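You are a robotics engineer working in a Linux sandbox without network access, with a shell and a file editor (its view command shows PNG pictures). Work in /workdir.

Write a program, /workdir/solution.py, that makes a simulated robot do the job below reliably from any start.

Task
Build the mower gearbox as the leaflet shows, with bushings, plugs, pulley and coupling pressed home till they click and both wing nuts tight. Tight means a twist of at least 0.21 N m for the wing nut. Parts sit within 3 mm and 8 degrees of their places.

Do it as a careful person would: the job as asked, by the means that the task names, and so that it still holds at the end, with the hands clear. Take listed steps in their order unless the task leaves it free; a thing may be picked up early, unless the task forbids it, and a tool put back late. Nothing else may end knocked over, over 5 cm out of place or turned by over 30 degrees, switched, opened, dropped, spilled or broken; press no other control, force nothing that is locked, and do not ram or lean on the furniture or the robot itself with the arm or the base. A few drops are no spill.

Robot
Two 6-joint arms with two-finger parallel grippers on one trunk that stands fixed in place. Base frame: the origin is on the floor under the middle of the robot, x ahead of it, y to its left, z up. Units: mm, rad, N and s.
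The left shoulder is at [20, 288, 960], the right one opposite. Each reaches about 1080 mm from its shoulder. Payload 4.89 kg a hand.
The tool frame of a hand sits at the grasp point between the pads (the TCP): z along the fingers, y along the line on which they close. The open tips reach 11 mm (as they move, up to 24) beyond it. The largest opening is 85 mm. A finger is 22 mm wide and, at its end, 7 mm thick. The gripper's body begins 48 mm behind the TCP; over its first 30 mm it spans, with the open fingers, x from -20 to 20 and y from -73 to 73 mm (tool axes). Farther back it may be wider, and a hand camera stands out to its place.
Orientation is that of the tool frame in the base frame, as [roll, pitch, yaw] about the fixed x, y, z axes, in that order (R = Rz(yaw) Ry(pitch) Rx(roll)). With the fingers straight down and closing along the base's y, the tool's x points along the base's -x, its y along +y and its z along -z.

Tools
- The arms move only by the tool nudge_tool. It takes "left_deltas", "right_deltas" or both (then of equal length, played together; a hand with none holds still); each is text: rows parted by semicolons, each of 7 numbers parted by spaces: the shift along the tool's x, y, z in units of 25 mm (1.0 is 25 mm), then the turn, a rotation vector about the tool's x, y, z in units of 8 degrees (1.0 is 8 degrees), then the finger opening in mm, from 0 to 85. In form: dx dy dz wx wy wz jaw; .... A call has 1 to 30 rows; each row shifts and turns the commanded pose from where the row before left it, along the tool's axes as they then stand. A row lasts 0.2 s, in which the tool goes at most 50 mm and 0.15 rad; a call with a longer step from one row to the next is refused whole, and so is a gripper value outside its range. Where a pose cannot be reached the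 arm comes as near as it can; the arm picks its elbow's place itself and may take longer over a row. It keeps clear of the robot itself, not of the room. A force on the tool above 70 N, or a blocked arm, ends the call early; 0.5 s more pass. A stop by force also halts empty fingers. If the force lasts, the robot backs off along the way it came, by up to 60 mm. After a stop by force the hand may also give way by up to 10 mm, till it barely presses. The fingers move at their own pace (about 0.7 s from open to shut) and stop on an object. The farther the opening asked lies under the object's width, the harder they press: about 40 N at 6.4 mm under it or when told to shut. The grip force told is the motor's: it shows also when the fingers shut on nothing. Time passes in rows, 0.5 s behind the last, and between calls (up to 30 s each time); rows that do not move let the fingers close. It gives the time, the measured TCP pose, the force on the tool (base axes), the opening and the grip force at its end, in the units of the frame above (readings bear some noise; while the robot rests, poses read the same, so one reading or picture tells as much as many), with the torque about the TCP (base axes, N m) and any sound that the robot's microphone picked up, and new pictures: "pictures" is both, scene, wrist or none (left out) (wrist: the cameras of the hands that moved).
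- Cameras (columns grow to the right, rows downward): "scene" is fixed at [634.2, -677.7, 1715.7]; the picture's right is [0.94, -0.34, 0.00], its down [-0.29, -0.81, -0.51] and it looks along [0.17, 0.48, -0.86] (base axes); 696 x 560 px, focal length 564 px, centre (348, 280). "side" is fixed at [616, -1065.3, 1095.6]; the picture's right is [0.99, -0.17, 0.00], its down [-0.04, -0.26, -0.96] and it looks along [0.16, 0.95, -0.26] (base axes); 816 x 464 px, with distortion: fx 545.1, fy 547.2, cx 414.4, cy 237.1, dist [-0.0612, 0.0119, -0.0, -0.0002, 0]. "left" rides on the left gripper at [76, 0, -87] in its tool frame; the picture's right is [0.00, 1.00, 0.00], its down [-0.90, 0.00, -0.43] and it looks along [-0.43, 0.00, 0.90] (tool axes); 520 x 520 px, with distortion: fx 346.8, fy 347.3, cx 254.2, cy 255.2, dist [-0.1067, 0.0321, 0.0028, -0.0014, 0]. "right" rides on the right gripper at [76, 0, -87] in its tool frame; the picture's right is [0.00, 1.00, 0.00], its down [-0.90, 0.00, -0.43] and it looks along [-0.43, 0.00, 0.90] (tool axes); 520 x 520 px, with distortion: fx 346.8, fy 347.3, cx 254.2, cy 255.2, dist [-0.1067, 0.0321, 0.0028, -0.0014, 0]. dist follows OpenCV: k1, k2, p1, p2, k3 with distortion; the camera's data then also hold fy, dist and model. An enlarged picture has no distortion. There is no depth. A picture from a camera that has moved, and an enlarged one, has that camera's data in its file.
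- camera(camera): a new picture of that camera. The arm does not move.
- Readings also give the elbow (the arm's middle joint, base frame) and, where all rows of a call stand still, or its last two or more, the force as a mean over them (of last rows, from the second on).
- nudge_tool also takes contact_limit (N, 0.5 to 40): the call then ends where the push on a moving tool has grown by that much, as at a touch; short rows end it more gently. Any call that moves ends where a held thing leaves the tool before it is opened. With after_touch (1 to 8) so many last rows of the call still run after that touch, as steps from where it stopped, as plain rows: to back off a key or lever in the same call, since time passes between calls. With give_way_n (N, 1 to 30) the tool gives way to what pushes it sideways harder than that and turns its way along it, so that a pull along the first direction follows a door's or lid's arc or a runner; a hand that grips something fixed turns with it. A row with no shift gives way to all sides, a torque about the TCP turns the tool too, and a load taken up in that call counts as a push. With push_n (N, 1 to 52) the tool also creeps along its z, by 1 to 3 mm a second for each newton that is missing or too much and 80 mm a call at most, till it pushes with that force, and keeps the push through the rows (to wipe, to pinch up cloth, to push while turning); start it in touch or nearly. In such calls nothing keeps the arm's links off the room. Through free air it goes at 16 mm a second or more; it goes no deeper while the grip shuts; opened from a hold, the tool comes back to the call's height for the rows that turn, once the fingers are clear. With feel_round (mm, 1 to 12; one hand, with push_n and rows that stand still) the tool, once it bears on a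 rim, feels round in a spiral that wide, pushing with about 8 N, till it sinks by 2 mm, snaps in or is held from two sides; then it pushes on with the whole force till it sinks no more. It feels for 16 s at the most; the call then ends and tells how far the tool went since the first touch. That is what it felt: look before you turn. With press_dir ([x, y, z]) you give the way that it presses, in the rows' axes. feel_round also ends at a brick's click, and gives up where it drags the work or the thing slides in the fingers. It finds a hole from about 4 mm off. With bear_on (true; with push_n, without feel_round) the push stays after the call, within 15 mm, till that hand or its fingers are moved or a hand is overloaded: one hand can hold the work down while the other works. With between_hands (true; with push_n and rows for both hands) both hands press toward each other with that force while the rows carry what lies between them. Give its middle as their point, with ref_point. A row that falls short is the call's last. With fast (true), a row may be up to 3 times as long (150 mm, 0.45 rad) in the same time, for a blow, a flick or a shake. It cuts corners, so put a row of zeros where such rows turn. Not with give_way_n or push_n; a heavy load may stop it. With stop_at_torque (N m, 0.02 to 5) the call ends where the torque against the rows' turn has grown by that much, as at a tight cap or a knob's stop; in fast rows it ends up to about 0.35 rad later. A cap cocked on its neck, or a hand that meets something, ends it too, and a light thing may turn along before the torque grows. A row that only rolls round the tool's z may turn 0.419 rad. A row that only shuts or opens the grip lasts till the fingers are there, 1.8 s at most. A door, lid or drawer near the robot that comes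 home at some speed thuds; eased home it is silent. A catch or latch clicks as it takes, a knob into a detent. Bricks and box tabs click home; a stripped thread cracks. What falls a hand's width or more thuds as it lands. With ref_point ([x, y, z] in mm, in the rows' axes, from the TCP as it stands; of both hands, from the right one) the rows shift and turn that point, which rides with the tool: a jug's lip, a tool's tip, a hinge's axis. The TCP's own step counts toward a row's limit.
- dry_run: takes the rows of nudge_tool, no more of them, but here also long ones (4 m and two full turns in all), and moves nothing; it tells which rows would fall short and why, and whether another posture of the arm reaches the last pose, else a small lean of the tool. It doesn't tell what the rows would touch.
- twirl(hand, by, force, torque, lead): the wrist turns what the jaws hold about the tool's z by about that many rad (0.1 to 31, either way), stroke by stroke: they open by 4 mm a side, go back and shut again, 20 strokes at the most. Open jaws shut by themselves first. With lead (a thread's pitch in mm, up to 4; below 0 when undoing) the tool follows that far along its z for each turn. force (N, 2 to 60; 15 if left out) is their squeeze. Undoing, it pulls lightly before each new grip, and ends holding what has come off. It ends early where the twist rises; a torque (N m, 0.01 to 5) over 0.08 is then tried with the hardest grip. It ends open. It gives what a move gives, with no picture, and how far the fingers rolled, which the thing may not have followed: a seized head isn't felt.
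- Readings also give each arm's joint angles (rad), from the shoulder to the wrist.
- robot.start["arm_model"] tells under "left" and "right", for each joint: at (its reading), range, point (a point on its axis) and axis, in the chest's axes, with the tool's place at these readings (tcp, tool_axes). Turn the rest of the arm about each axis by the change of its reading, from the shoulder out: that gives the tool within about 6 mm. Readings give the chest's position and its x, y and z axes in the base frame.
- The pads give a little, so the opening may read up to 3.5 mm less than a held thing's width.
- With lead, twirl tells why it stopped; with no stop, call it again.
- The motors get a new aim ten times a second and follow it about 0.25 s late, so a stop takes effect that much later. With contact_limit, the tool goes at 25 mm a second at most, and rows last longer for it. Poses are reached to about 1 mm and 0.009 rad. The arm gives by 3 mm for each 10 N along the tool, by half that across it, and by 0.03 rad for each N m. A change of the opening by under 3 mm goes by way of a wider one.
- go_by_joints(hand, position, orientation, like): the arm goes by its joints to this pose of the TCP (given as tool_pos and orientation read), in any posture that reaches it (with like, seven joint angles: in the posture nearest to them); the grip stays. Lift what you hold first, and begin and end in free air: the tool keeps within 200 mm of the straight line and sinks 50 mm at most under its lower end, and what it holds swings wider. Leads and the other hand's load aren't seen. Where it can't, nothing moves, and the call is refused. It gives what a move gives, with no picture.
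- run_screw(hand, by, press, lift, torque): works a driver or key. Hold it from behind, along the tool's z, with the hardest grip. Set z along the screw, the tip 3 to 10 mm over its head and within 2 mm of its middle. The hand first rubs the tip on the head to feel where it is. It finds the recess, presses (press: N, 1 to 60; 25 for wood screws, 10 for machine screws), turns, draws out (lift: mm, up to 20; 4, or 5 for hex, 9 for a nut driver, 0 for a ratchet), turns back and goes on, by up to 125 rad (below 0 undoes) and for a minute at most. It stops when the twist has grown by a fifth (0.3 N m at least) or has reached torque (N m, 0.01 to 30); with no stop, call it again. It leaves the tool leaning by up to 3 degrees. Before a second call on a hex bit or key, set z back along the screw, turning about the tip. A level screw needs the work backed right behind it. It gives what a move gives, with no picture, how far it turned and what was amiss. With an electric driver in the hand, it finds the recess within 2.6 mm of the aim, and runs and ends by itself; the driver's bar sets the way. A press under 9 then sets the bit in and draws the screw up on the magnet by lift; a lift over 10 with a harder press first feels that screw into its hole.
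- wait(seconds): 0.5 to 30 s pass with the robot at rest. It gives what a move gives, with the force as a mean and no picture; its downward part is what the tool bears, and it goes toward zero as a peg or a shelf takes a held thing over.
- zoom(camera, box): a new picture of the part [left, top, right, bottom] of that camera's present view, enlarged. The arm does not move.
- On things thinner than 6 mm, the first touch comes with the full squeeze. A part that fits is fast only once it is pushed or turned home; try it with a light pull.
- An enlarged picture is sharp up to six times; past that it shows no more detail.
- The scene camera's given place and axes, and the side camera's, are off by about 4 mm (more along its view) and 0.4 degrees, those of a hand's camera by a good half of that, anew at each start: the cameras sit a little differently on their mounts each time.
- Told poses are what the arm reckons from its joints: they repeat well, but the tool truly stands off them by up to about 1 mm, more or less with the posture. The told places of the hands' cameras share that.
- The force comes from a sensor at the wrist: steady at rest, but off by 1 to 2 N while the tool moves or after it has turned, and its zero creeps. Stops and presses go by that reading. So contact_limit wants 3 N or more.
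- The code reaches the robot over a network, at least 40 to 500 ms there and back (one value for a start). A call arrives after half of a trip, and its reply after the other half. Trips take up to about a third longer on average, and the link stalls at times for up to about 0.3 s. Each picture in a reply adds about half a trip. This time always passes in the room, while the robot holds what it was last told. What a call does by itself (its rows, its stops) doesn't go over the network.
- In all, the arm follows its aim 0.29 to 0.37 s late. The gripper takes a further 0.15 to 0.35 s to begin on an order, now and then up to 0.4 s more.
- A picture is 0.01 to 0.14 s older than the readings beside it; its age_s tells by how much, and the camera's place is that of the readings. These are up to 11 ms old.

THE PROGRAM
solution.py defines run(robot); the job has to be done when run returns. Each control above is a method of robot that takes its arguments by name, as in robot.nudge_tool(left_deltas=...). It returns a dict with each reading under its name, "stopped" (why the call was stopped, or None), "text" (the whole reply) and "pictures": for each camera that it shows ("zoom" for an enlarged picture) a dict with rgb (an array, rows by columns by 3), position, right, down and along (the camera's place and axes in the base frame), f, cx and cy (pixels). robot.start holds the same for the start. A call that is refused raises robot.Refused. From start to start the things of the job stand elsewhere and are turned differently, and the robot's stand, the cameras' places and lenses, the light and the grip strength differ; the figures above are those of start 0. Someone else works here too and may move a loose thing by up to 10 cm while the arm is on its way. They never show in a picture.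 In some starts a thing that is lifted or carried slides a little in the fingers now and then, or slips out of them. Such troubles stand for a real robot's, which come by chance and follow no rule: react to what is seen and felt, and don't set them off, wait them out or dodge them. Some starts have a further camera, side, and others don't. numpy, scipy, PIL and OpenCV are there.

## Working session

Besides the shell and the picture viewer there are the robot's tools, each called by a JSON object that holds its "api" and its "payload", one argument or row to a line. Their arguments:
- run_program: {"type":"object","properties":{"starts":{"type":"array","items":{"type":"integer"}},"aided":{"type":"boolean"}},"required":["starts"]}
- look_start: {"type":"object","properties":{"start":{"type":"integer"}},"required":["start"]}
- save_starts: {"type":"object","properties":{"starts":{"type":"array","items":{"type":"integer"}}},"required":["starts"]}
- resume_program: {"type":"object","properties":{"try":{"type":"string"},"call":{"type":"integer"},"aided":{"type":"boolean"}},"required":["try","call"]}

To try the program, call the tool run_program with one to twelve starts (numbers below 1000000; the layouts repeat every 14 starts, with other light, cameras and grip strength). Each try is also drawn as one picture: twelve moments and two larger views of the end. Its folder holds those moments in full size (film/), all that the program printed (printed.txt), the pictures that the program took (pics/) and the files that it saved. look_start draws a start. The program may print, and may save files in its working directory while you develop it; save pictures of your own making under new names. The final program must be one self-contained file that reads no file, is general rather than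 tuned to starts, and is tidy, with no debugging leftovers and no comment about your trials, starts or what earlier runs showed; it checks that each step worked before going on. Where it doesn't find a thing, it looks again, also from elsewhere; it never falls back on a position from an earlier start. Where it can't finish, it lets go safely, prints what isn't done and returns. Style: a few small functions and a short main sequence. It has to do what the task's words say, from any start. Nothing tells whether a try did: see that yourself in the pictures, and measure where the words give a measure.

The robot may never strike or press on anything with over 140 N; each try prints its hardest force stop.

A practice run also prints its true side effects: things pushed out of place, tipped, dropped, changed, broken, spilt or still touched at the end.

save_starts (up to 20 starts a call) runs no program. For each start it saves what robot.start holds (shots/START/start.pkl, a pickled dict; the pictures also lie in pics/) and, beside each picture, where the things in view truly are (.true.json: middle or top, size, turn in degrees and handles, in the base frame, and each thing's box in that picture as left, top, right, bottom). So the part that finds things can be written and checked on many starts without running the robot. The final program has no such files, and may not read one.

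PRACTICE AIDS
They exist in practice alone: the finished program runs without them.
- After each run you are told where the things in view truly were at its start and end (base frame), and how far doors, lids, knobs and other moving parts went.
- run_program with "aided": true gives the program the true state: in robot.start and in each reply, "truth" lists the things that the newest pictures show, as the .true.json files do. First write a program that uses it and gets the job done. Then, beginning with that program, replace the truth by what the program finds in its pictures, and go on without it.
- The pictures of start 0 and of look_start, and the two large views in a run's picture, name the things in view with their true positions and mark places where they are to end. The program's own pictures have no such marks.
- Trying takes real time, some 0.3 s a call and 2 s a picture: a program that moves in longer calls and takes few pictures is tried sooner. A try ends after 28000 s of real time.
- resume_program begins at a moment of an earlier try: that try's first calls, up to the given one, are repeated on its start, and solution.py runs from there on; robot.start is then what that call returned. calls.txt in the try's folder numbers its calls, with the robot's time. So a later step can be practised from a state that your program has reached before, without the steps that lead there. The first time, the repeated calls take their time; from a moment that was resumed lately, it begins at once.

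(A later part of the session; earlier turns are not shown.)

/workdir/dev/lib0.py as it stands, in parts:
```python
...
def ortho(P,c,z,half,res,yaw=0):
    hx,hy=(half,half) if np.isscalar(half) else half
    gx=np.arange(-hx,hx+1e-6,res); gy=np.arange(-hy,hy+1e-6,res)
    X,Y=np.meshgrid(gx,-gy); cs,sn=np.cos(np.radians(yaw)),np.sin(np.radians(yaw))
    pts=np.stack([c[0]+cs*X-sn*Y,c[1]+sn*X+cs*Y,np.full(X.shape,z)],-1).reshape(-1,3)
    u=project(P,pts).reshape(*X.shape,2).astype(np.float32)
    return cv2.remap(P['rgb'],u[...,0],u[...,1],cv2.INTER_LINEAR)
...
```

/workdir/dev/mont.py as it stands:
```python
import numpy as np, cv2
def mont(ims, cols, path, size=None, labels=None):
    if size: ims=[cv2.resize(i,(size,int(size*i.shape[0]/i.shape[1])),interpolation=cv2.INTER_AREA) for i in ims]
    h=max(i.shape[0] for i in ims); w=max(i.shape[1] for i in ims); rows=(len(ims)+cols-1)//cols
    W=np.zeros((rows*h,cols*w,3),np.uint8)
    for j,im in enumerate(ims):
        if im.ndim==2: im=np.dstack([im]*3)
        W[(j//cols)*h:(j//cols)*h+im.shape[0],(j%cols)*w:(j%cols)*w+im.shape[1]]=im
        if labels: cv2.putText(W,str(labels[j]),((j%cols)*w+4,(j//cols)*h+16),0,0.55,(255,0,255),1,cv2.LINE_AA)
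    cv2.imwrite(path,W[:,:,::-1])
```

View /workdir/pics/m.png

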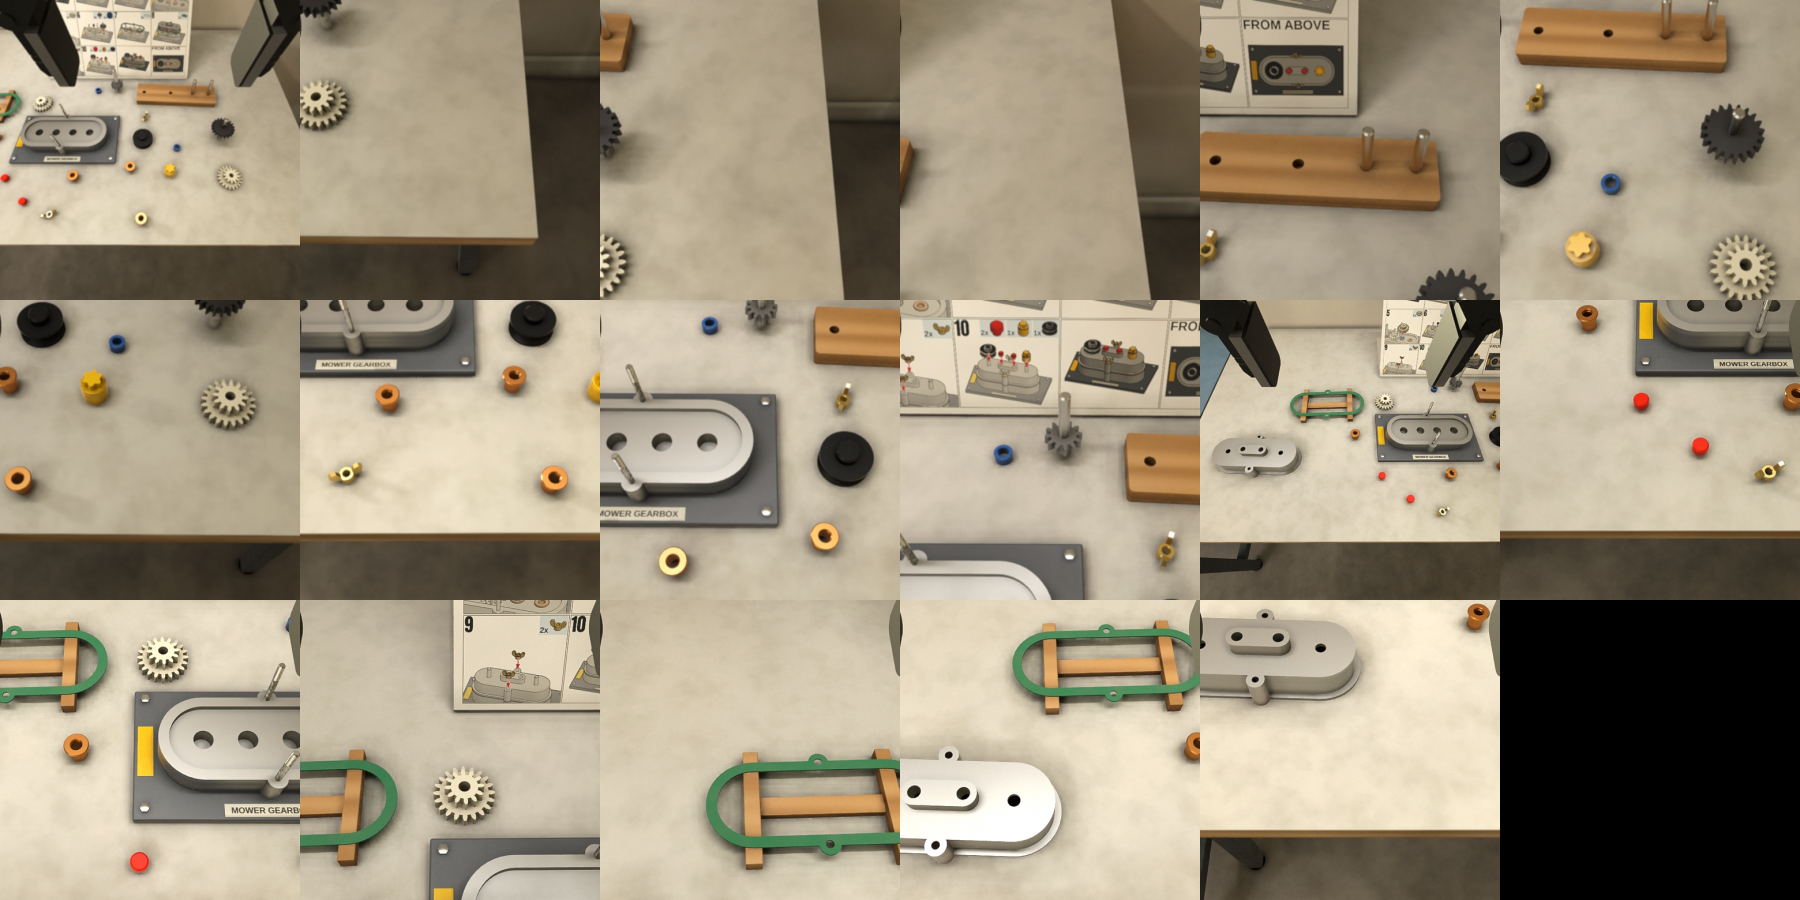

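{"api": "run_program", "payload": {
  "starts": [100,101,102,103,104,105,106,107,108,109,110,111],
  "aided": true
}}

```text
start 100: the program ran to its end; ended at 47 s after 36 calls; force stops 0; side effects: none; picture: runs/030_start100/film.png
truly, at the start (base frame, mm): pinion shaft middle [909.0, -286.0, 782.0], turned 136.0 degrees; output gear shaft middle [748.0, -180.0, 782.0], turned -65.0 degrees; axle pin middle [965.0, -481.0, 779.0], turned -90.0 degrees; double gear middle [765.0, -413.0, 750.0], turned -110.0 degrees; spacer ring middle [693.0, -511.0, 745.0], turned -129.0 degrees; axle pin middle [965.0, -525.0, 779.0], turned -90.0 degrees; double gear middle [779.0, -645.0, 750.0], turned -97.0 degrees; spacer ring middle [785.0, -71.0, 745.0], turned 78.0 degrees; fiber gasket middle [1009.0, 154.0, 755.0], turned -107.0 degrees; gearbox cover middle [826.0, 134.0, 764.0], turned -88.0 degrees; flanged bushing middle [991.0, -178.0, 750.0], turned -54.0 degrees; flanged bushing middle [714.0, -61.0, 750.0], turned 108.0 degrees; flanged bushing middle [836.0, -460.0, 750.0], turned 95.0 degrees; flanged bushing middle [698.0, -282.0, 750.0], turned 107.0 degrees; wing nut middle [838.0, -352.0, 749.0], turned 75.0 degrees; grease plug middle [987.0, -46.0, 747.0], turned 4.0 degrees
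truly, at the end (base frame, mm): pinion shaft middle [909.0, -286.0, 782.0], turned 136.0 degrees; output gear shaft middle [748.0, -180.0, 782.0], turned -65.0 degrees; axle pin middle [965.0, -481.0, 779.0], turned -90.0 degrees; double gear middle [765.0, -413.0, 750.0], turned -110.0 degrees; spacer ring middle [693.0, -511.0, 745.0], turned -129.0 degrees; axle pin middle [965.0, -525.0, 779.0], turned -90.0 degrees; double gear middle [779.0, -645.0, 750.0], turned -97.0 degrees; spacer ring middle [785.0, -71.0, 745.0], turned 78.0 degrees; fiber gasket middle [1009.0, 154.0, 755.0], turned -107.0 degrees; gearbox cover middle [826.0, 134.0, 764.0], turned -88.0 degrees; flanged bushing middle [991.0, -178.0, 750.0], turned -54.0 degrees; flanged bushing middle [714.0, -61.0, 750.0], turned 108.0 degrees; flanged bushing middle [836.0, -460.0, 750.0], turned 95.0 degrees; flanged bushing middle [698.0, -282.0, 750.0], turned 107.0 degrees; wing nut middle [838.0, -352.0, 749.0], turned 75.0 degrees; grease plug middle [987.0, -46.0, 747.0], turned 4.0 degrees
2 /workdir/runs/030_start100 vm MemTotal:        4080424 kB

start 101: the program ran to its end; ended at 48 s after 36 calls; force stops 0; side effects: none; picture: runs/030_start101/film.png
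truly, at the start (base frame, mm): pinion shaft middle [673.0, -89.0, 782.0], turned 33.0 degrees; output gear shaft middle [826.0, -335.0, 782.0], turned -7.0 degrees; axle pin middle [913.0, -422.0, 779.0], turned -99.0 degrees; double gear middle [780.0, -255.0, 750.0], turned -119.0 degrees; spacer ring middle [652.0, -420.0, 745.0], turned 34.0 degrees; axle pin middle [906.0, -465.0, 779.0], turned -99.0 degrees; double gear middle [680.0, -318.0, 750.0], turned -111.0 degrees; spacer ring middle [985.0, -71.0, 745.0], turned -53.0 degrees; fiber gasket middle [913.0, 225.0, 755.0], turned -84.0 degrees; gearbox cover middle [763.0, 275.0, 764.0], turned 75.0 degrees; flanged bushing middle [699.0, -3.0, 750.0], turned -16.0 degrees; flanged bushing middle [944.0, 63.0, 750.0], turned -117.0 degrees; flanged bushing middle [707.0, 89.0, 750.0], turned 50.0 degrees; flanged bushing middle [702.0, -200.0, 750.0], turned 18.0 degrees; wing nut middle [940.0, -215.0, 749.0], turned 127.0 degrees; grease plug middle [979.0, -6.0, 747.0], turned -23.0 degrees
truly, at the end (base frame, mm): pinion shaft middle [673.0, -89.0, 782.0], turned 33.0 degrees; output gear shaft middle [826.0, -335.0, 782.0], turned -7.0 degrees; axle pin middle [913.0, -422.0, 779.0], turned -99.0 degrees; double gear middle [780.0, -255.0, 750.0], turned -119.0 degrees; spacer ring middle [652.0, -420.0, 745.0], turned 34.0 degrees; axle pin middle [906.0, -465.0, 779.0], turned -99.0 degrees; double gear middle [680.0, -318.0, 750.0], turned -111.0 degrees; spacer ring middle [985.0, -71.0, 745.0], turned -53.0 degrees; fiber gasket middle [913.0, 225.0, 755.0], turned -84.0 degrees; gearbox cover middle [763.0, 275.0, 764.0], turned 75.0 degrees; flanged bushing middle [699.0, -3.0, 750.0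], turned -16.0 degrees; flanged bushing middle [944.0, 63.0, 750.0], turned -117.0 degrees; flanged bushing middle [707.0, 89.0, 750.0], turned 50.0 degrees; flanged bushing middle [702.0, -200.0, 750.0], turned 18.0 degrees; wing nut middle [940.0, -215.0, 749.0], turned 127.0 degrees; grease plug middle [979.0, -6.0, 747.0], turned -23.0 degrees
2 /workdir/runs/030_start101 vm MemTotal:        4080424 kB

start 102: the program ran to its end; ended at 54 s after 36 calls; force stops 0; side effects: none; picture: runs/030_start102/film.png
truly, at the start (base frame, mm): pinion shaft middle [822.0, -186.0, 782.0], turned 59.0 degrees; output gear shaft middle [905.0, -520.0, 782.0], turned -116.0 degrees; axle pin middle [939.0, -356.0, 779.0], turned -79.0 degrees; double gear middle [684.0, -19.0, 750.0], turned -174.0 degrees; spacer ring middle [691.0, -354.0, 745.0], turned -87.0 degrees; axle pin middle [947.0, -399.0, 779.0], turned -79.0 degrees; double gear middle [955.0, -118.0, 750.0], turned 175.0 degrees; spacer ring middle [737.0, -429.0, 745.0], turned -55.0 degrees; fiber gasket middle [1006.0, 225.0, 755.0], turned -83.0 degrees; gearbox cover middle [724.0, 291.0, 764.0], turned 150.0 degrees; flanged bushing middle [958.0, -11.0, 750.0], turned -31.0 degrees; flanged bushing middle [638.0, -107.0, 750.0], turned 115.0 degrees; flanged bushing middle [880.0, 145.0, 750.0], turned -169.0 degrees; flanged bushing middle [792.0, 119.0, 750.0], turned 127.0 degrees; wing nut middle [704.0, -101.0, 749.0], turned -5.0 degrees; grease plug middle [955.0, 61.0, 747.0], turned 107.0 degrees
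truly, at the end (base frame, mm): pinion shaft middle [822.0, -186.0, 782.0], turned 59.0 degrees; output gear shaft middle [905.0, -520.0, 782.0], turned -116.0 degrees; axle pin middle [939.0, -356.0, 779.0], turned -79.0 degrees; double gear middle [684.0, -19.0, 750.0], turned -174.0 degrees; spacer ring middle [691.0, -354.0, 745.0], turned -87.0 degrees; axle pin middle [947.0, -399.0, 779.0], turned -79.0 degrees; double gear middle [955.0, -118.0, 750.0], turned 175.0 degrees; spacer ring middle [737.0, -429.0, 745.0], turned -55.0 degrees; fiber gasket middle [1006.0, 225.0, 755.0], turned -83.0 degrees; gearbox cover middle [724.0, 291.0, 764.0], turned 150.0 degrees; flanged bushing middle [958.0, -11.0, 750.0], turned -31.0 degrees; flanged bushing middle [638.0, -107.0, 750.0], turned 115.0 degrees; flanged bushing middle [880.0, 145.0, 750.0], turned -169.0 degrees; flanged bushing middle [792.0, 119.0, 750.0], turned 127.0 degrees; wing nut middle [704.0, -101.0, 749.0], turned -5.0 degrees; grease plug middle [955.0, 61.0, 747.0], turned 107.0 degrees
2 /workdir/runs/030_start102 vm MemTotal:        4080424 kB

start 103: the program ran to its end; ended at 51 s after 36 calls; force stops 0; side effects: none; picture: runs/030_start103/film.png
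truly, at the start (base frame, mm): pinion shaft middle [835.0, -225.0, 782.0], turned -46.0 degrees; output gear shaft middle [899.0, -530.0, 782.0], turned 29.0 degrees; axle pin middle [926.0, -364.0, 779.0], turned -88.0 degrees; double gear middle [710.0, -143.0, 750.0], turned 164.0 degrees; spacer ring middle [645.0, 5.0, 745.0], turned -75.0 degrees; axle pin middle [927.0, -408.0, 779.0], turned -88.0 degrees; double gear middle [703.0, -472.0, 750.0], turned 123.0 degrees; spacer ring middle [636.0, -290.0, 745.0], turned 78.0 degrees; fiber gasket middle [905.0, 220.0, 755.0], turned -84.0 degrees; gearbox cover middle [716.0, 294.0, 764.0], turned 56.0 degrees; flanged bushing middle [769.0, -206.0, 750.0], turned 168.0 degrees; flanged bushing middle [962.0, 33.0, 750.0], turned 3.0 degrees; flanged bushing middle [644.0, -62.0, 750.0], turned 41.0 degrees; flanged bushing middle [925.0, -83.0, 750.0], turned -159.0 degrees; wing nut middle [659.0, -223.0, 749.0], turned -111.0 degrees; grease plug middle [700.0, -34.0, 747.0], turned -16.0 degrees
truly, at the end (base frame, mm): pinion shaft middle [835.0, -225.0, 782.0], turned -46.0 degrees; output gear shaft middle [899.0, -530.0, 782.0], turned 29.0 degrees; axle pin middle [926.0, -364.0, 779.0], turned -88.0 degrees; double gear middle [710.0, -143.0, 750.0], turned 164.0 degrees; spacer ring middle [645.0, 5.0, 745.0], turned -75.0 degrees; axle pin middle [927.0, -408.0, 779.0], turned -88.0 degrees; double gear middle [703.0, -472.0, 750.0], turned 123.0 degrees; spacer ring middle [636.0, -290.0, 745.0], turned 78.0 degrees; fiber gasket middle [905.0, 220.0, 755.0], turned -84.0 degrees; gearbox cover middle [716.0, 294.0, 764.0], turned 56.0 degrees; flanged bushing middle [769.0, -206.0,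 750.0], turned 168.0 degrees; flanged bushing middle [962.0, 33.0, 750.0], turned 3.0 degrees; flanged bushing middle [644.0, -62.0, 750.0], turned 41.0 degrees; flanged bushing middle [925.0, -83.0, 750.0], turned -159.0 degrees; wing nut middle [659.0, -223.0, 749.0], turned -111.0 degrees; grease plug middle [700.0, -34.0, 747.0], turned -16.0 degrees
2 /workdir/runs/030_start103 vm MemTotal:        4080424 kB

start 104: the program ran to its end; ended at 40 s after 36 calls; force stops 0; side effects: none; picture: runs/030_start104/film.png
truly, at the start (base frame, mm): pinion shaft middle [704.0, -305.0, 782.0], turned -179.0 degrees; output gear shaft middle [933.0, -241.0, 782.0], turned 161.0 degrees; axle pin middle [951.0, -406.0, 779.0], turned -85.0 degrees; double gear middle [680.0, 10.0, 750.0], turned -7.0 degrees; spacer ring middle [821.0, -194.0, 745.0], turned 166.0 degrees; axle pin middle [955.0, -450.0, 779.0], turned -85.0 degrees; double gear middle [811.0, -253.0, 750.0], turned -85.0 degrees; spacer ring middle [731.0, -233.0, 745.0], turned -69.0 degrees; fiber gasket middle [914.0, 240.0, 755.0], turned -91.0 degrees; gearbox cover middle [771.0, 240.0, 764.0], turned -87.0 degrees; flanged bushing middle [679.0, -171.0, 750.0], turned -60.0 degrees; flanged bushing middle [936.0, 95.0, 750.0], turned -117.0 degrees; flanged bushing middle [938.0, 46.0, 750.0], turned 138.0 degrees; flanged bushing middle [948.0, -57.0, 750.0], turned -116.0 degrees; wing nut middle [645.0, -229.0, 749.0], turned -85.0 degrees; grease plug middle [635.0, -53.0, 747.0], turned 149.0 degrees
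truly, at the end (base frame, mm): pinion shaft middle [704.0, -305.0, 782.0], turned -179.0 degrees; output gear shaft middle [933.0, -241.0, 782.0], turned 161.0 degrees; axle pin middle [951.0, -406.0, 779.0], turned -85.0 degrees; double gear middle [680.0, 10.0, 750.0], turned -7.0 degrees; spacer ring middle [821.0, -194.0, 745.0], turned 166.0 degrees; axle pin middle [955.0, -450.0, 779.0], turned -85.0 degrees; double gear middle [811.0, -253.0, 750.0], turned -85.0 degrees; spacer ring middle [731.0, -233.0, 745.0], turned -69.0 degrees; fiber gasket middle [914.0, 240.0, 755.0], turned -91.0 degrees; gearbox cover middle [771.0, 240.0, 764.0], turned -87.0 degrees; flanged bushing middle [679.0, -171.0, 750.0], turned -60.0 degrees; flanged bushing middle [936.0, 95.0, 750.0], turned -117.0 degrees; flanged bushing middle [938.0, 46.0, 750.0], turned 138.0 degrees; flanged bushing middle [948.0, -57.0, 750.0], turned -116.0 degrees; wing nut middle [645.0, -229.0, 749.0], turned -85.0 degrees; grease plug middle [635.0, -53.0, 747.0], turned 149.0 degrees
2 /workdir/runs/030_start104 vm MemTotal:        4080424 kB

start 105: the program ran to its end; ended at 39 s after 36 calls; force stops 0; side effects: none; picture: runs/030_start105/film.png
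truly, at the start (base frame, mm): pinion shaft middle [667.0, -229.0, 782.0], turned -143.0 degrees; output gear shaft middle [955.0, -531.0, 782.0], turned -16.0 degrees; axle pin middle [982.0, -376.0, 779.0], turned -109.0 degrees; double gear middle [938.0, -55.0, 750.0], turned 106.0 degrees; spacer ring middle [944.0, 93.0, 745.0], turned -35.0 degrees; axle pin middle [968.0, -417.0, 779.0], turned -109.0 degrees; double gear middle [848.0, -508.0, 750.0], turned 32.0 degrees; spacer ring middle [945.0, -132.0, 745.0], turned -71.0 degrees; fiber gasket middle [925.0, 237.0, 755.0], turned -97.0 degrees; gearbox cover middle [771.0, 272.0, 764.0], turned -84.0 degrees; flanged bushing middle [662.0, 197.0, 750.0], turned 7.0 degrees; flanged bushing middle [679.0, -89.0, 750.0], turned 84.0 degrees; flanged bushing middle [665.0, 91.0, 750.0], turned 134.0 degrees; flanged bushing middle [930.0, -175.0, 750.0], turned 58.0 degrees; wing nut middle [724.0, -318.0, 749.0], turned 6.0 degrees; grease plug middle [684.0, -6.0, 747.0], turned 45.0 degrees
truly, at the end (base frame, mm): pinion shaft middle [667.0, -229.0, 782.0], turned -143.0 degrees; output gear shaft middle [955.0, -531.0, 782.0], turned -16.0 degrees; axle pin middle [982.0, -376.0, 779.0], turned -109.0 degrees; double gear middle [938.0, -55.0, 750.0], turned 106.0 degrees; spacer ring middle [944.0, 93.0, 745.0], turned -35.0 degrees; axle pin middle [968.0, -417.0, 779.0], turned -109.0 degrees; double gear middle [848.0, -508.0, 750.0], turned 32.0 degrees; spacer ring middle [945.0, -132.0, 745.0], turned -71.0 degrees; fiber gasket middle [925.0, 237.0, 755.0], turned -97.0 degrees; gearbox cover middle [771.0, 272.0, 764.0], turned -84.0 degrees; flanged bushing middle [662.0, 197.0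, 750.0], turned 7.0 degrees; flanged bushing middle [679.0, -89.0, 750.0], turned 84.0 degrees; flanged bushing middle [665.0, 91.0, 750.0], turned 134.0 degrees; flanged bushing middle [930.0, -175.0, 750.0], turned 58.0 degrees; wing nut middle [724.0, -318.0, 749.0], turned 6.0 degrees; grease plug middle [684.0, -6.0, 747.0], turned 45.0 degrees
2 /workdir/runs/030_start105 vm MemTotal:        4080424 kB

start 106: the program ran to its end; ended at 42 s after 36 calls; force stops 0; side effects: none; picture: runs/030_start106/film.png
truly, at the start (base frame, mm): pinion shaft middle [740.0, -461.0, 782.0], turned 93.0 degrees; output gear shaft middle [915.0, -151.0, 782.0], turned 162.0 degrees; axle pin middle [861.0, -401.0, 779.0], turned -88.0 degrees; double gear middle [663.0, -79.0, 750.0], turned -92.0 degrees; spacer ring middle [972.0, -73.0, 745.0], turned -2.0 degrees; axle pin middle [862.0, -445.0, 779.0], turned -88.0 degrees; double gear middle [1097.0, -341.0, 750.0], turned -27.0 degrees; spacer ring middle [677.0, -250.0, 745.0], turned -80.0 degrees; fiber gasket middle [933.0, 247.0, 755.0], turned -85.0 degrees; gearbox cover middle [777.0, 274.0, 764.0], turned -93.0 degrees; flanged bushing middle [663.0, 278.0, 750.0], turned -89.0 degrees; flanged bushing middle [960.0, 50.0, 750.0], turned -177.0 degrees; flanged bushing middle [728.0, -68.0, 750.0], turned -56.0 degrees; flanged bushing middle [755.0, -229.0, 750.0], turned 173.0 degrees; wing nut middle [751.0, -316.0, 749.0], turned -88.0 degrees; grease plug middle [652.0, 104.0, 747.0], turned -32.0 degrees
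truly, at the end (base frame, mm): pinion shaft middle [740.0, -461.0, 782.0], turned 93.0 degrees; output gear shaft middle [915.0, -151.0, 782.0], turned 162.0 degrees; axle pin middle [861.0, -401.0, 779.0], turned -88.0 degrees; double gear middle [663.0, -79.0, 750.0], turned -92.0 degrees; spacer ring middle [972.0, -73.0, 745.0], turned -2.0 degrees; axle pin middle [862.0, -445.0, 779.0], turned -88.0 degrees; double gear middle [1097.0, -341.0, 750.0], turned -27.0 degrees; spacer ring middle [677.0, -250.0, 745.0], turned -80.0 degrees; fiber gasket middle [933.0, 247.0, 755.0], turned -85.0 degrees; gearbox cover middle [777.0, 274.0, 764.0], turned -93.0 degrees; flanged bushing middle [663.0, 278.0, 750.0], turned -89.0 degrees; flanged bushing middle [960.0, 50.0, 750.0], turned -177.0 degrees; flanged bushing middle [728.0, -68.0, 750.0], turned -56.0 degrees; flanged bushing middle [755.0, -229.0, 750.0], turned 173.0 degrees; wing nut middle [751.0, -316.0, 749.0], turned -88.0 degrees; grease plug middle [652.0, 104.0, 747.0], turned -32.0 degrees
2 /workdir/runs/030_start106 vm MemTotal:        4080424 kB

start 107: the program ran to its end; ended at 45 s after 36 calls; force stops 0; side effects: none; picture: runs/030_start107/film.png
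truly, at the start (base frame, mm): pinion shaft middle [864.0, -225.0, 782.0], turned -132.0 degrees; output gear shaft middle [764.0, -377.0, 782.0], turned 142.0 degrees; axle pin middle [996.0, -351.0, 779.0], turned -112.0 degrees; double gear middle [715.0, -532.0, 750.0], turned -118.0 degrees; spacer ring middle [757.0, -190.0, 745.0], turned -86.0 degrees; axle pin middle [979.0, -391.0, 779.0], turned -112.0 degrees; double gear middle [676.0, -222.0, 750.0], turned 159.0 degrees; spacer ring middle [646.0, 23.0, 745.0], turned -160.0 degrees; fiber gasket middle [932.0, 253.0, 755.0], turned -90.0 degrees; gearbox cover middle [728.0, 234.0, 764.0], turned 52.0 degrees; flanged bushing middle [978.0, 105.0, 750.0], turned 167.0 degrees; flanged bushing middle [947.0, -135.0, 750.0], turned 70.0 degrees; flanged bushing middle [735.0, -303.0, 750.0], turned -125.0 degrees; flanged bushing middle [954.0, -51.0, 750.0], turned -161.0 degrees; wing nut middle [684.0, -34.0, 749.0], turned -56.0 degrees; grease plug middle [639.0, -15.0, 747.0], turned 120.0 degrees
truly, at the end (base frame, mm): pinion shaft middle [864.0, -225.0, 782.0], turned -132.0 degrees; output gear shaft middle [764.0, -377.0, 782.0], turned 142.0 degrees; axle pin middle [996.0, -351.0, 779.0], turned -112.0 degrees; double gear middle [715.0, -532.0, 750.0], turned -118.0 degrees; spacer ring middle [757.0, -190.0, 745.0], turned -86.0 degrees; axle pin middle [979.0, -391.0, 779.0], turned -112.0 degrees; double gear middle [676.0, -222.0, 750.0], turned 159.0 degrees; spacer ring middle [646.0, 23.0, 745.0], turned -160.0 degrees; fiber gasket middle [932.0, 253.0, 755.0], turned -90.0 degrees; gearbox cover middle [728.0, 234.0, 764.0], turned 52.0 degrees; flanged bushing middle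 [978.0, 105.0, 750.0], turned 167.0 degrees; flanged bushing middle [947.0, -135.0, 750.0], turned 70.0 degrees; flanged bushing middle [735.0, -303.0, 750.0], turned -125.0 degrees; flanged bushing middle [954.0, -51.0, 750.0], turned -161.0 degrees; wing nut middle [684.0, -34.0, 749.0], turned -56.0 degrees; grease plug middle [639.0, -15.0, 747.0], turned 120.0 degrees
2 /workdir/runs/030_start107 vm MemTotal:        4080424 kB

start 108: the program ran to its end; ended at 49 s after 36 calls; force stops 0; side effects: none; picture: runs/030_start108/film.png
truly, at the start (base frame, mm): pinion shaft middle [1087.0, -414.0, 782.0], turned 2.0 degrees; output gear shaft middle [831.0, -372.0, 782.0], turned -20.0 degrees; axle pin middle [969.0, -277.0, 779.0], turned -83.0 degrees; double gear middle [725.0, -160.0, 750.0], turned 142.0 degrees; spacer ring middle [961.0, -38.0, 745.0], turned -37.0 degrees; axle pin middle [974.0, -320.0, 779.0], turned -83.0 degrees; double gear middle [960.0, -422.0, 750.0], turned 158.0 degrees; spacer ring middle [629.0, -35.0, 745.0], turned 125.0 degrees; fiber gasket middle [932.0, 213.0, 755.0], turned -83.0 degrees; gearbox cover middle [756.0, 284.0, 764.0], turned 76.0 degrees; flanged bushing middle [828.0, -289.0, 750.0], turned 91.0 degrees; flanged bushing middle [870.0, -217.0, 750.0], turned -140.0 degrees; flanged bushing middle [717.0, 105.0, 750.0], turned 99.0 degrees; flanged bushing middle [665.0, -272.0, 750.0], turned 77.0 degrees; wing nut middle [678.0, -58.0, 749.0], turned 178.0 degrees; grease plug middle [765.0, 121.0, 747.0], turned 132.0 degrees
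truly, at the end (base frame, mm): pinion shaft middle [1087.0, -414.0, 782.0], turned 2.0 degrees; output gear shaft middle [831.0, -372.0, 782.0], turned -20.0 degrees; axle pin middle [969.0, -277.0, 779.0], turned -83.0 degrees; double gear middle [725.0, -160.0, 750.0], turned 142.0 degrees; spacer ring middle [961.0, -38.0, 745.0], turned -37.0 degrees; axle pin middle [974.0, -320.0, 779.0], turned -83.0 degrees; double gear middle [960.0, -422.0, 750.0], turned 158.0 degrees; spacer ring middle [629.0, -35.0, 745.0], turned 125.0 degrees; fiber gasket middle [932.0, 213.0, 755.0], turned -83.0 degrees; gearbox cover middle [756.0, 284.0, 764.0], turned 76.0 degrees; flanged bushing middle [828.0, -289.0, 750.0], turned 91.0 degrees; flanged bushing middle [870.0, -217.0, 750.0], turned -140.0 degrees; flanged bushing middle [717.0, 105.0, 750.0], turned 99.0 degrees; flanged bushing middle [665.0, -272.0, 750.0], turned 77.0 degrees; wing nut middle [678.0, -58.0, 749.0], turned 178.0 degrees; grease plug middle [765.0, 121.0, 747.0], turned 132.0 degrees
2 /workdir/runs/030_start108 vm MemTotal:        4080424 kB

start 109: the program ran to its end; ended at 53 s after 36 calls; force stops 0; side effects: none; picture: runs/030_start109/film.png
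truly, at the start (base frame, mm): pinion shaft middle [716.0, -386.0, 782.0], turned -101.0 degrees; output gear shaft middle [970.0, -283.0, 782.0], turned -86.0 degrees; axle pin middle [926.0, -428.0, 779.0], turned -89.0 degrees; double gear middle [949.0, -71.0, 750.0], turned 135.0 degrees; spacer ring middle [634.0, -403.0, 745.0], turned -41.0 degrees; axle pin middle [927.0, -472.0, 779.0], turned -89.0 degrees; double gear middle [804.0, -468.0, 750.0], turned 180.0 degrees; spacer ring middle [667.0, -535.0, 745.0], turned -161.0 degrees; fiber gasket middle [937.0, 207.0, 755.0], turned -98.0 degrees; gearbox cover middle [759.0, 255.0, 764.0], turned -88.0 degrees; flanged bushing middle [687.0, 0.0, 750.0], turned 169.0 degrees; flanged bushing middle [748.0, -252.0, 750.0], turned 57.0 degrees; flanged bushing middle [946.0, 17.0, 750.0], turned -66.0 degrees; flanged bushing middle [954.0, -157.0, 750.0], turned 172.0 degrees; wing nut middle [719.0, -308.0, 749.0], turned -157.0 degrees; grease plug middle [657.0, 155.0, 747.0], turned -105.0 degrees
truly, at the end (base frame, mm): pinion shaft middle [716.0, -386.0, 782.0], turned -101.0 degrees; output gear shaft middle [970.0, -283.0, 782.0], turned -86.0 degrees; axle pin middle [926.0, -428.0, 779.0], turned -89.0 degrees; double gear middle [949.0, -71.0, 750.0], turned 135.0 degrees; spacer ring middle [634.0, -403.0, 745.0], turned -41.0 degrees; axle pin middle [927.0, -472.0, 779.0], turned -89.0 degrees; double gear middle [804.0, -468.0, 750.0], turned 180.0 degrees; spacer ring middle [667.0, -535.0, 745.0], turned -161.0 degrees; fiber gasket middle [937.0, 207.0, 755.0], turned -98.0 degrees; gearbox cover middle [759.0, 255.0, 764.0], turned -88.0 degrees; flanged bushing middle [687.0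, 0.0, 750.0], turned 169.0 degrees; flanged bushing middle [748.0, -252.0, 750.0], turned 57.0 degrees; flanged bushing middle [946.0, 17.0, 750.0], turned -66.0 degrees; flanged bushing middle [954.0, -157.0, 750.0], turned 172.0 degrees; wing nut middle [719.0, -308.0, 749.0], turned -157.0 degrees; grease plug middle [657.0, 155.0, 747.0], turned -105.0 degrees
2 /workdir/runs/030_start109 vm MemTotal:        4080424 kB

start 110: the program ran to its end; ended at 45 s after 36 calls; force stops 0; side effects: none; picture: runs/030_start110/film.png
truly, at the start (base frame, mm): pinion shaft middle [657.0, -15.0, 782.0], turned -54.0 degrees; output gear shaft middle [692.0, -218.0, 782.0], turned 65.0 degrees; axle pin middle [944.0, -351.0, 779.0], turned -89.0 degrees; double gear middle [820.0, -220.0, 750.0], turned -89.0 degrees; spacer ring middle [723.0, -404.0, 745.0], turned 133.0 degrees; axle pin middle [945.0, -395.0, 779.0], turned -89.0 degrees; double gear middle [754.0, -572.0, 750.0], turned -140.0 degrees; spacer ring middle [849.0, -276.0, 745.0], turned -48.0 degrees; fiber gasket middle [924.0, 232.0, 755.0], turned -93.0 degrees; gearbox cover middle [745.0, 191.0, 764.0], turned -85.0 degrees; flanged bushing middle [640.0, 130.0, 750.0], turned 42.0 degrees; flanged bushing middle [647.0, 201.0, 750.0], turned 73.0 degrees; flanged bushing middle [940.0, 6.0, 750.0], turned 11.0 degrees; flanged bushing middle [833.0, -446.0, 750.0], turned 160.0 degrees; wing nut middle [748.0, -119.0, 749.0], turned 94.0 degrees; grease plug middle [942.0, 85.0, 747.0], turned -112.0 degrees
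truly, at the end (base frame, mm): pinion shaft middle [657.0, -15.0, 782.0], turned -54.0 degrees; output gear shaft middle [692.0, -218.0, 782.0], turned 65.0 degrees; axle pin middle [944.0, -351.0, 779.0], turned -89.0 degrees; double gear middle [820.0, -220.0, 750.0], turned -89.0 degrees; spacer ring middle [723.0, -404.0, 745.0], turned 133.0 degrees; axle pin middle [945.0, -395.0, 779.0], turned -89.0 degrees; double gear middle [754.0, -572.0, 750.0], turned -140.0 degrees; spacer ring middle [849.0, -276.0, 745.0], turned -48.0 degrees; fiber gasket middle [924.0, 232.0, 755.0], turned -93.0 degrees; gearbox cover middle [745.0, 191.0, 764.0], turned -85.0 degrees; flanged bushing middle [640.0, 130.0, 750.0], turned 42.0 degrees; flanged bushing middle [647.0, 201.0, 750.0], turned 73.0 degrees; flanged bushing middle [940.0, 6.0, 750.0], turned 11.0 degrees; flanged bushing middle [833.0, -446.0, 750.0], turned 160.0 degrees; wing nut middle [748.0, -119.0, 749.0], turned 94.0 degrees; grease plug middle [942.0, 85.0, 747.0], turned -112.0 degrees
2 /workdir/runs/030_start110 vm MemTotal:        4080424 kB

start 111: the program ran to its end; ended at 47 s after 36 calls; force stops 0; side effects: none; picture: runs/030_start111/film.png
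truly, at the start (base frame, mm): pinion shaft middle [907.0, -562.0, 782.0], turned 70.0 degrees; output gear shaft middle [963.0, -59.0, 782.0], turned -91.0 degrees; axle pin middle [910.0, -424.0, 779.0], turned -87.0 degrees; double gear middle [780.0, -332.0, 750.0], turned -135.0 degrees; spacer ring middle [763.0, -421.0, 745.0], turned 22.0 degrees; axle pin middle [912.0, -468.0, 779.0], turned -87.0 degrees; double gear middle [816.0, -483.0, 750.0], turned 82.0 degrees; spacer ring middle [964.0, -236.0, 745.0], turned 140.0 degrees; fiber gasket middle [948.0, 203.0, 755.0], turned -65.0 degrees; gearbox cover middle [725.0, 231.0, 764.0], turned 1.0 degrees; flanged bushing middle [713.0, -233.0, 750.0], turned -37.0 degrees; flanged bushing middle [712.0, -33.0, 750.0], turned 146.0 degrees; flanged bushing middle [714.0, -173.0, 750.0], turned -179.0 degrees; flanged bushing middle [746.0, 112.0, 750.0], turned -77.0 degrees; wing nut middle [633.0, -207.0, 749.0], turned 81.0 degrees; grease plug middle [804.0, 83.0, 747.0], turned 155.0 degrees
truly, at the end (base frame, mm): pinion shaft middle [907.0, -562.0, 782.0], turned 70.0 degrees; output gear shaft middle [963.0, -59.0, 782.0], turned -91.0 degrees; axle pin middle [910.0, -424.0, 779.0], turned -87.0 degrees; double gear middle [780.0, -332.0, 750.0], turned -135.0 degrees; spacer ring middle [763.0, -421.0, 745.0], turned 22.0 degrees; axle pin middle [912.0, -468.0, 779.0], turned -87.0 degrees; double gear middle [816.0, -483.0, 750.0], turned 82.0 degrees; spacer ring middle [964.0, -236.0, 745.0], turned 140.0 degrees; fiber gasket middle [948.0, 203.0, 755.0], turned -65.0 degrees; gearbox cover middle [725.0, 231.0, 764.0], turned 1.0 degrees; flanged bushing middle [713.0, -233.0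, 750.0], turned -37.0 degrees; flanged bushing middle [712.0, -33.0, 750.0], turned 146.0 degrees; flanged bushing middle [714.0, -173.0, 750.0], turned -179.0 degrees; flanged bushing middle [746.0, 112.0, 750.0], turned -77.0 degrees; wing nut middle [633.0, -207.0, 749.0], turned 81.0 degrees; grease plug middle [804.0, 83.0, 747.0], turned 155.0 degrees
2 /workdir/runs/030_start111 vm MemTotal:        4080424 kB
```

```bash
cd /workdir/dev; python3 - <<'E'
import pickle,numpy as np,cv2,glob
from mont import mont
ims=[];lab=[]
for f in sorted(glob.glob('../runs/03*/data.pkl')):
    D=pickle.load(open(f,'rb'))
    for k in (10,0):
        ims.append(cv2.imdecode(D['views'][k]['P']['rgb'],1)[::-1,::-1].copy()); lab.append(f.split('/')[2][-3:])
mont(ims,6,'../pics/m.png',320,lab)
E
```

```text
(no output)
```

View /workdir/pics/m.png

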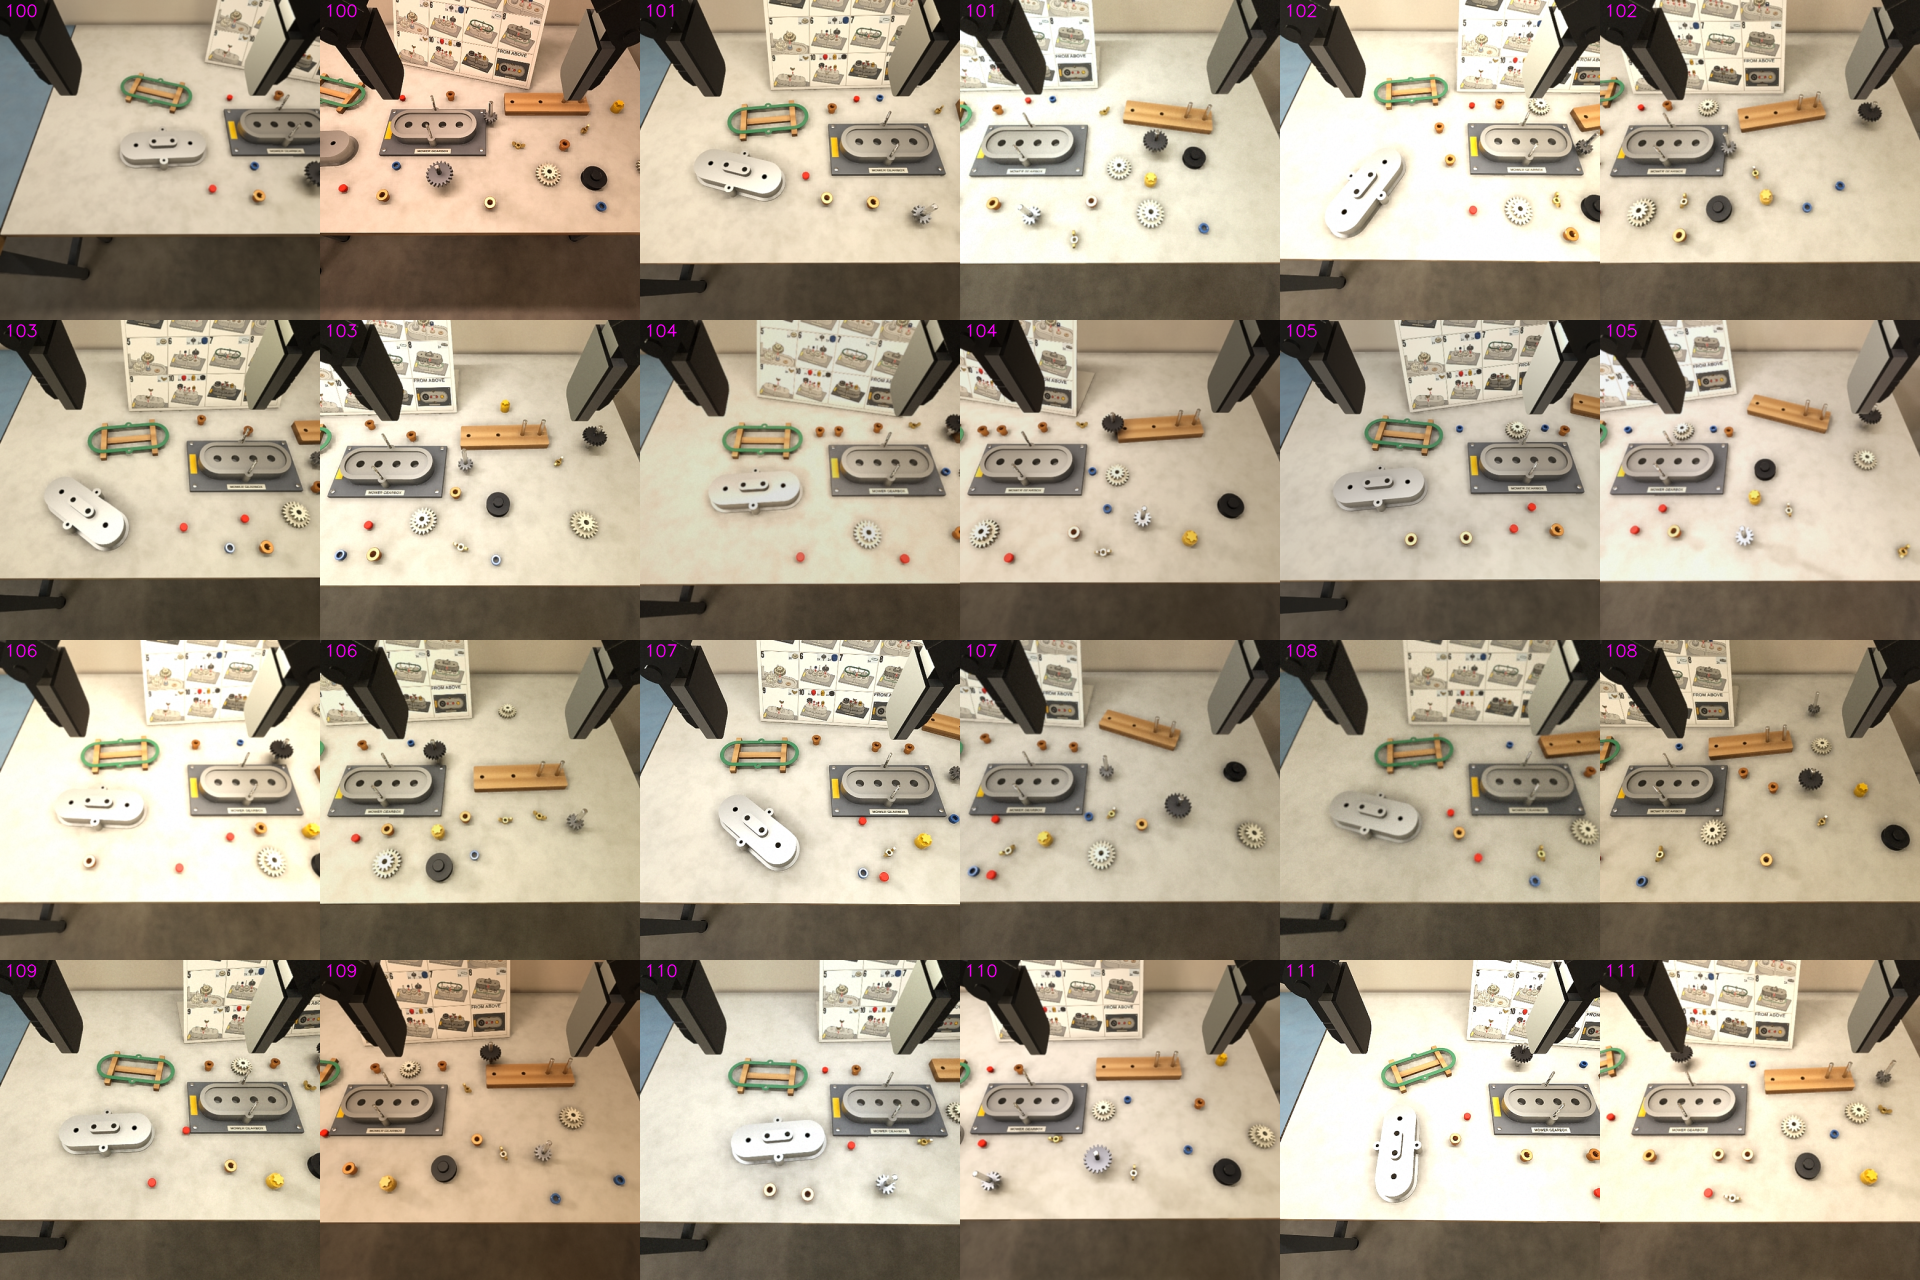

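```bash
cd /workdir/dev
python3 - <<'E'
import pickle,numpy as np,cv2
from lib0 import *
from mont import mont
def V(s,k):
    import glob
    D=pickle.load(open(glob.glob(f'../runs/0[23][90]_start{s}/data.pkl')[0],'rb')); P=dict(D['views'][k]['P']); P['rgb']=cv2.imdecode(P['rgb'],1); return P
def grid(im,half,res,step=10):
    im=im.copy(); h,w=im.shape[:2]
    for x in range(-200,201,step):
        u=int(round((x+half[0])/res)); 
        if 0<=u<w: cv2.line(im,(u,0),(u,8 if x%50 else 20),(255,0,255)); cv2.line(im,(u,h//2-3),(u,h//2+3),(255,0,255))
        v=int(round((x+half[1])/res)); 
        if 0<=v<h: cv2.line(im,(0,v),(8 if x%50 else 20,v),(255,0,255)); cv2.line(im,(w//2-3,v),(w//2+3,v),(255,0,255))
    return im
ims=[]
h=(130,70)
ims.append(grid(ortho(V(99,5),(968.5,-330),758,h,.3,-93),h,.3))
ims.append(grid(ortho(V(99,15),(930,205),755,h,.3,-88),h,.3))
ims.append(grid(ortho(V(99,12),(830,-10),748,h,.3,-90),h,.3))
S=pickle.load(open('../runs/005_start0/survey.pkl','rb'))
a=ortho(S['gear_top'],(778.1,-400.9),750,30,.14,22); b=ortho(S['gear_top'],(778.1,-400.9),761,30,.14,22)
ims.append(np.hstack([grid(a,(30,30),.14,5),grid(b,(30,30),.14,5)]))
mont(ims,2,'../pics/m.png')
E
```

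```text
(no output)
```

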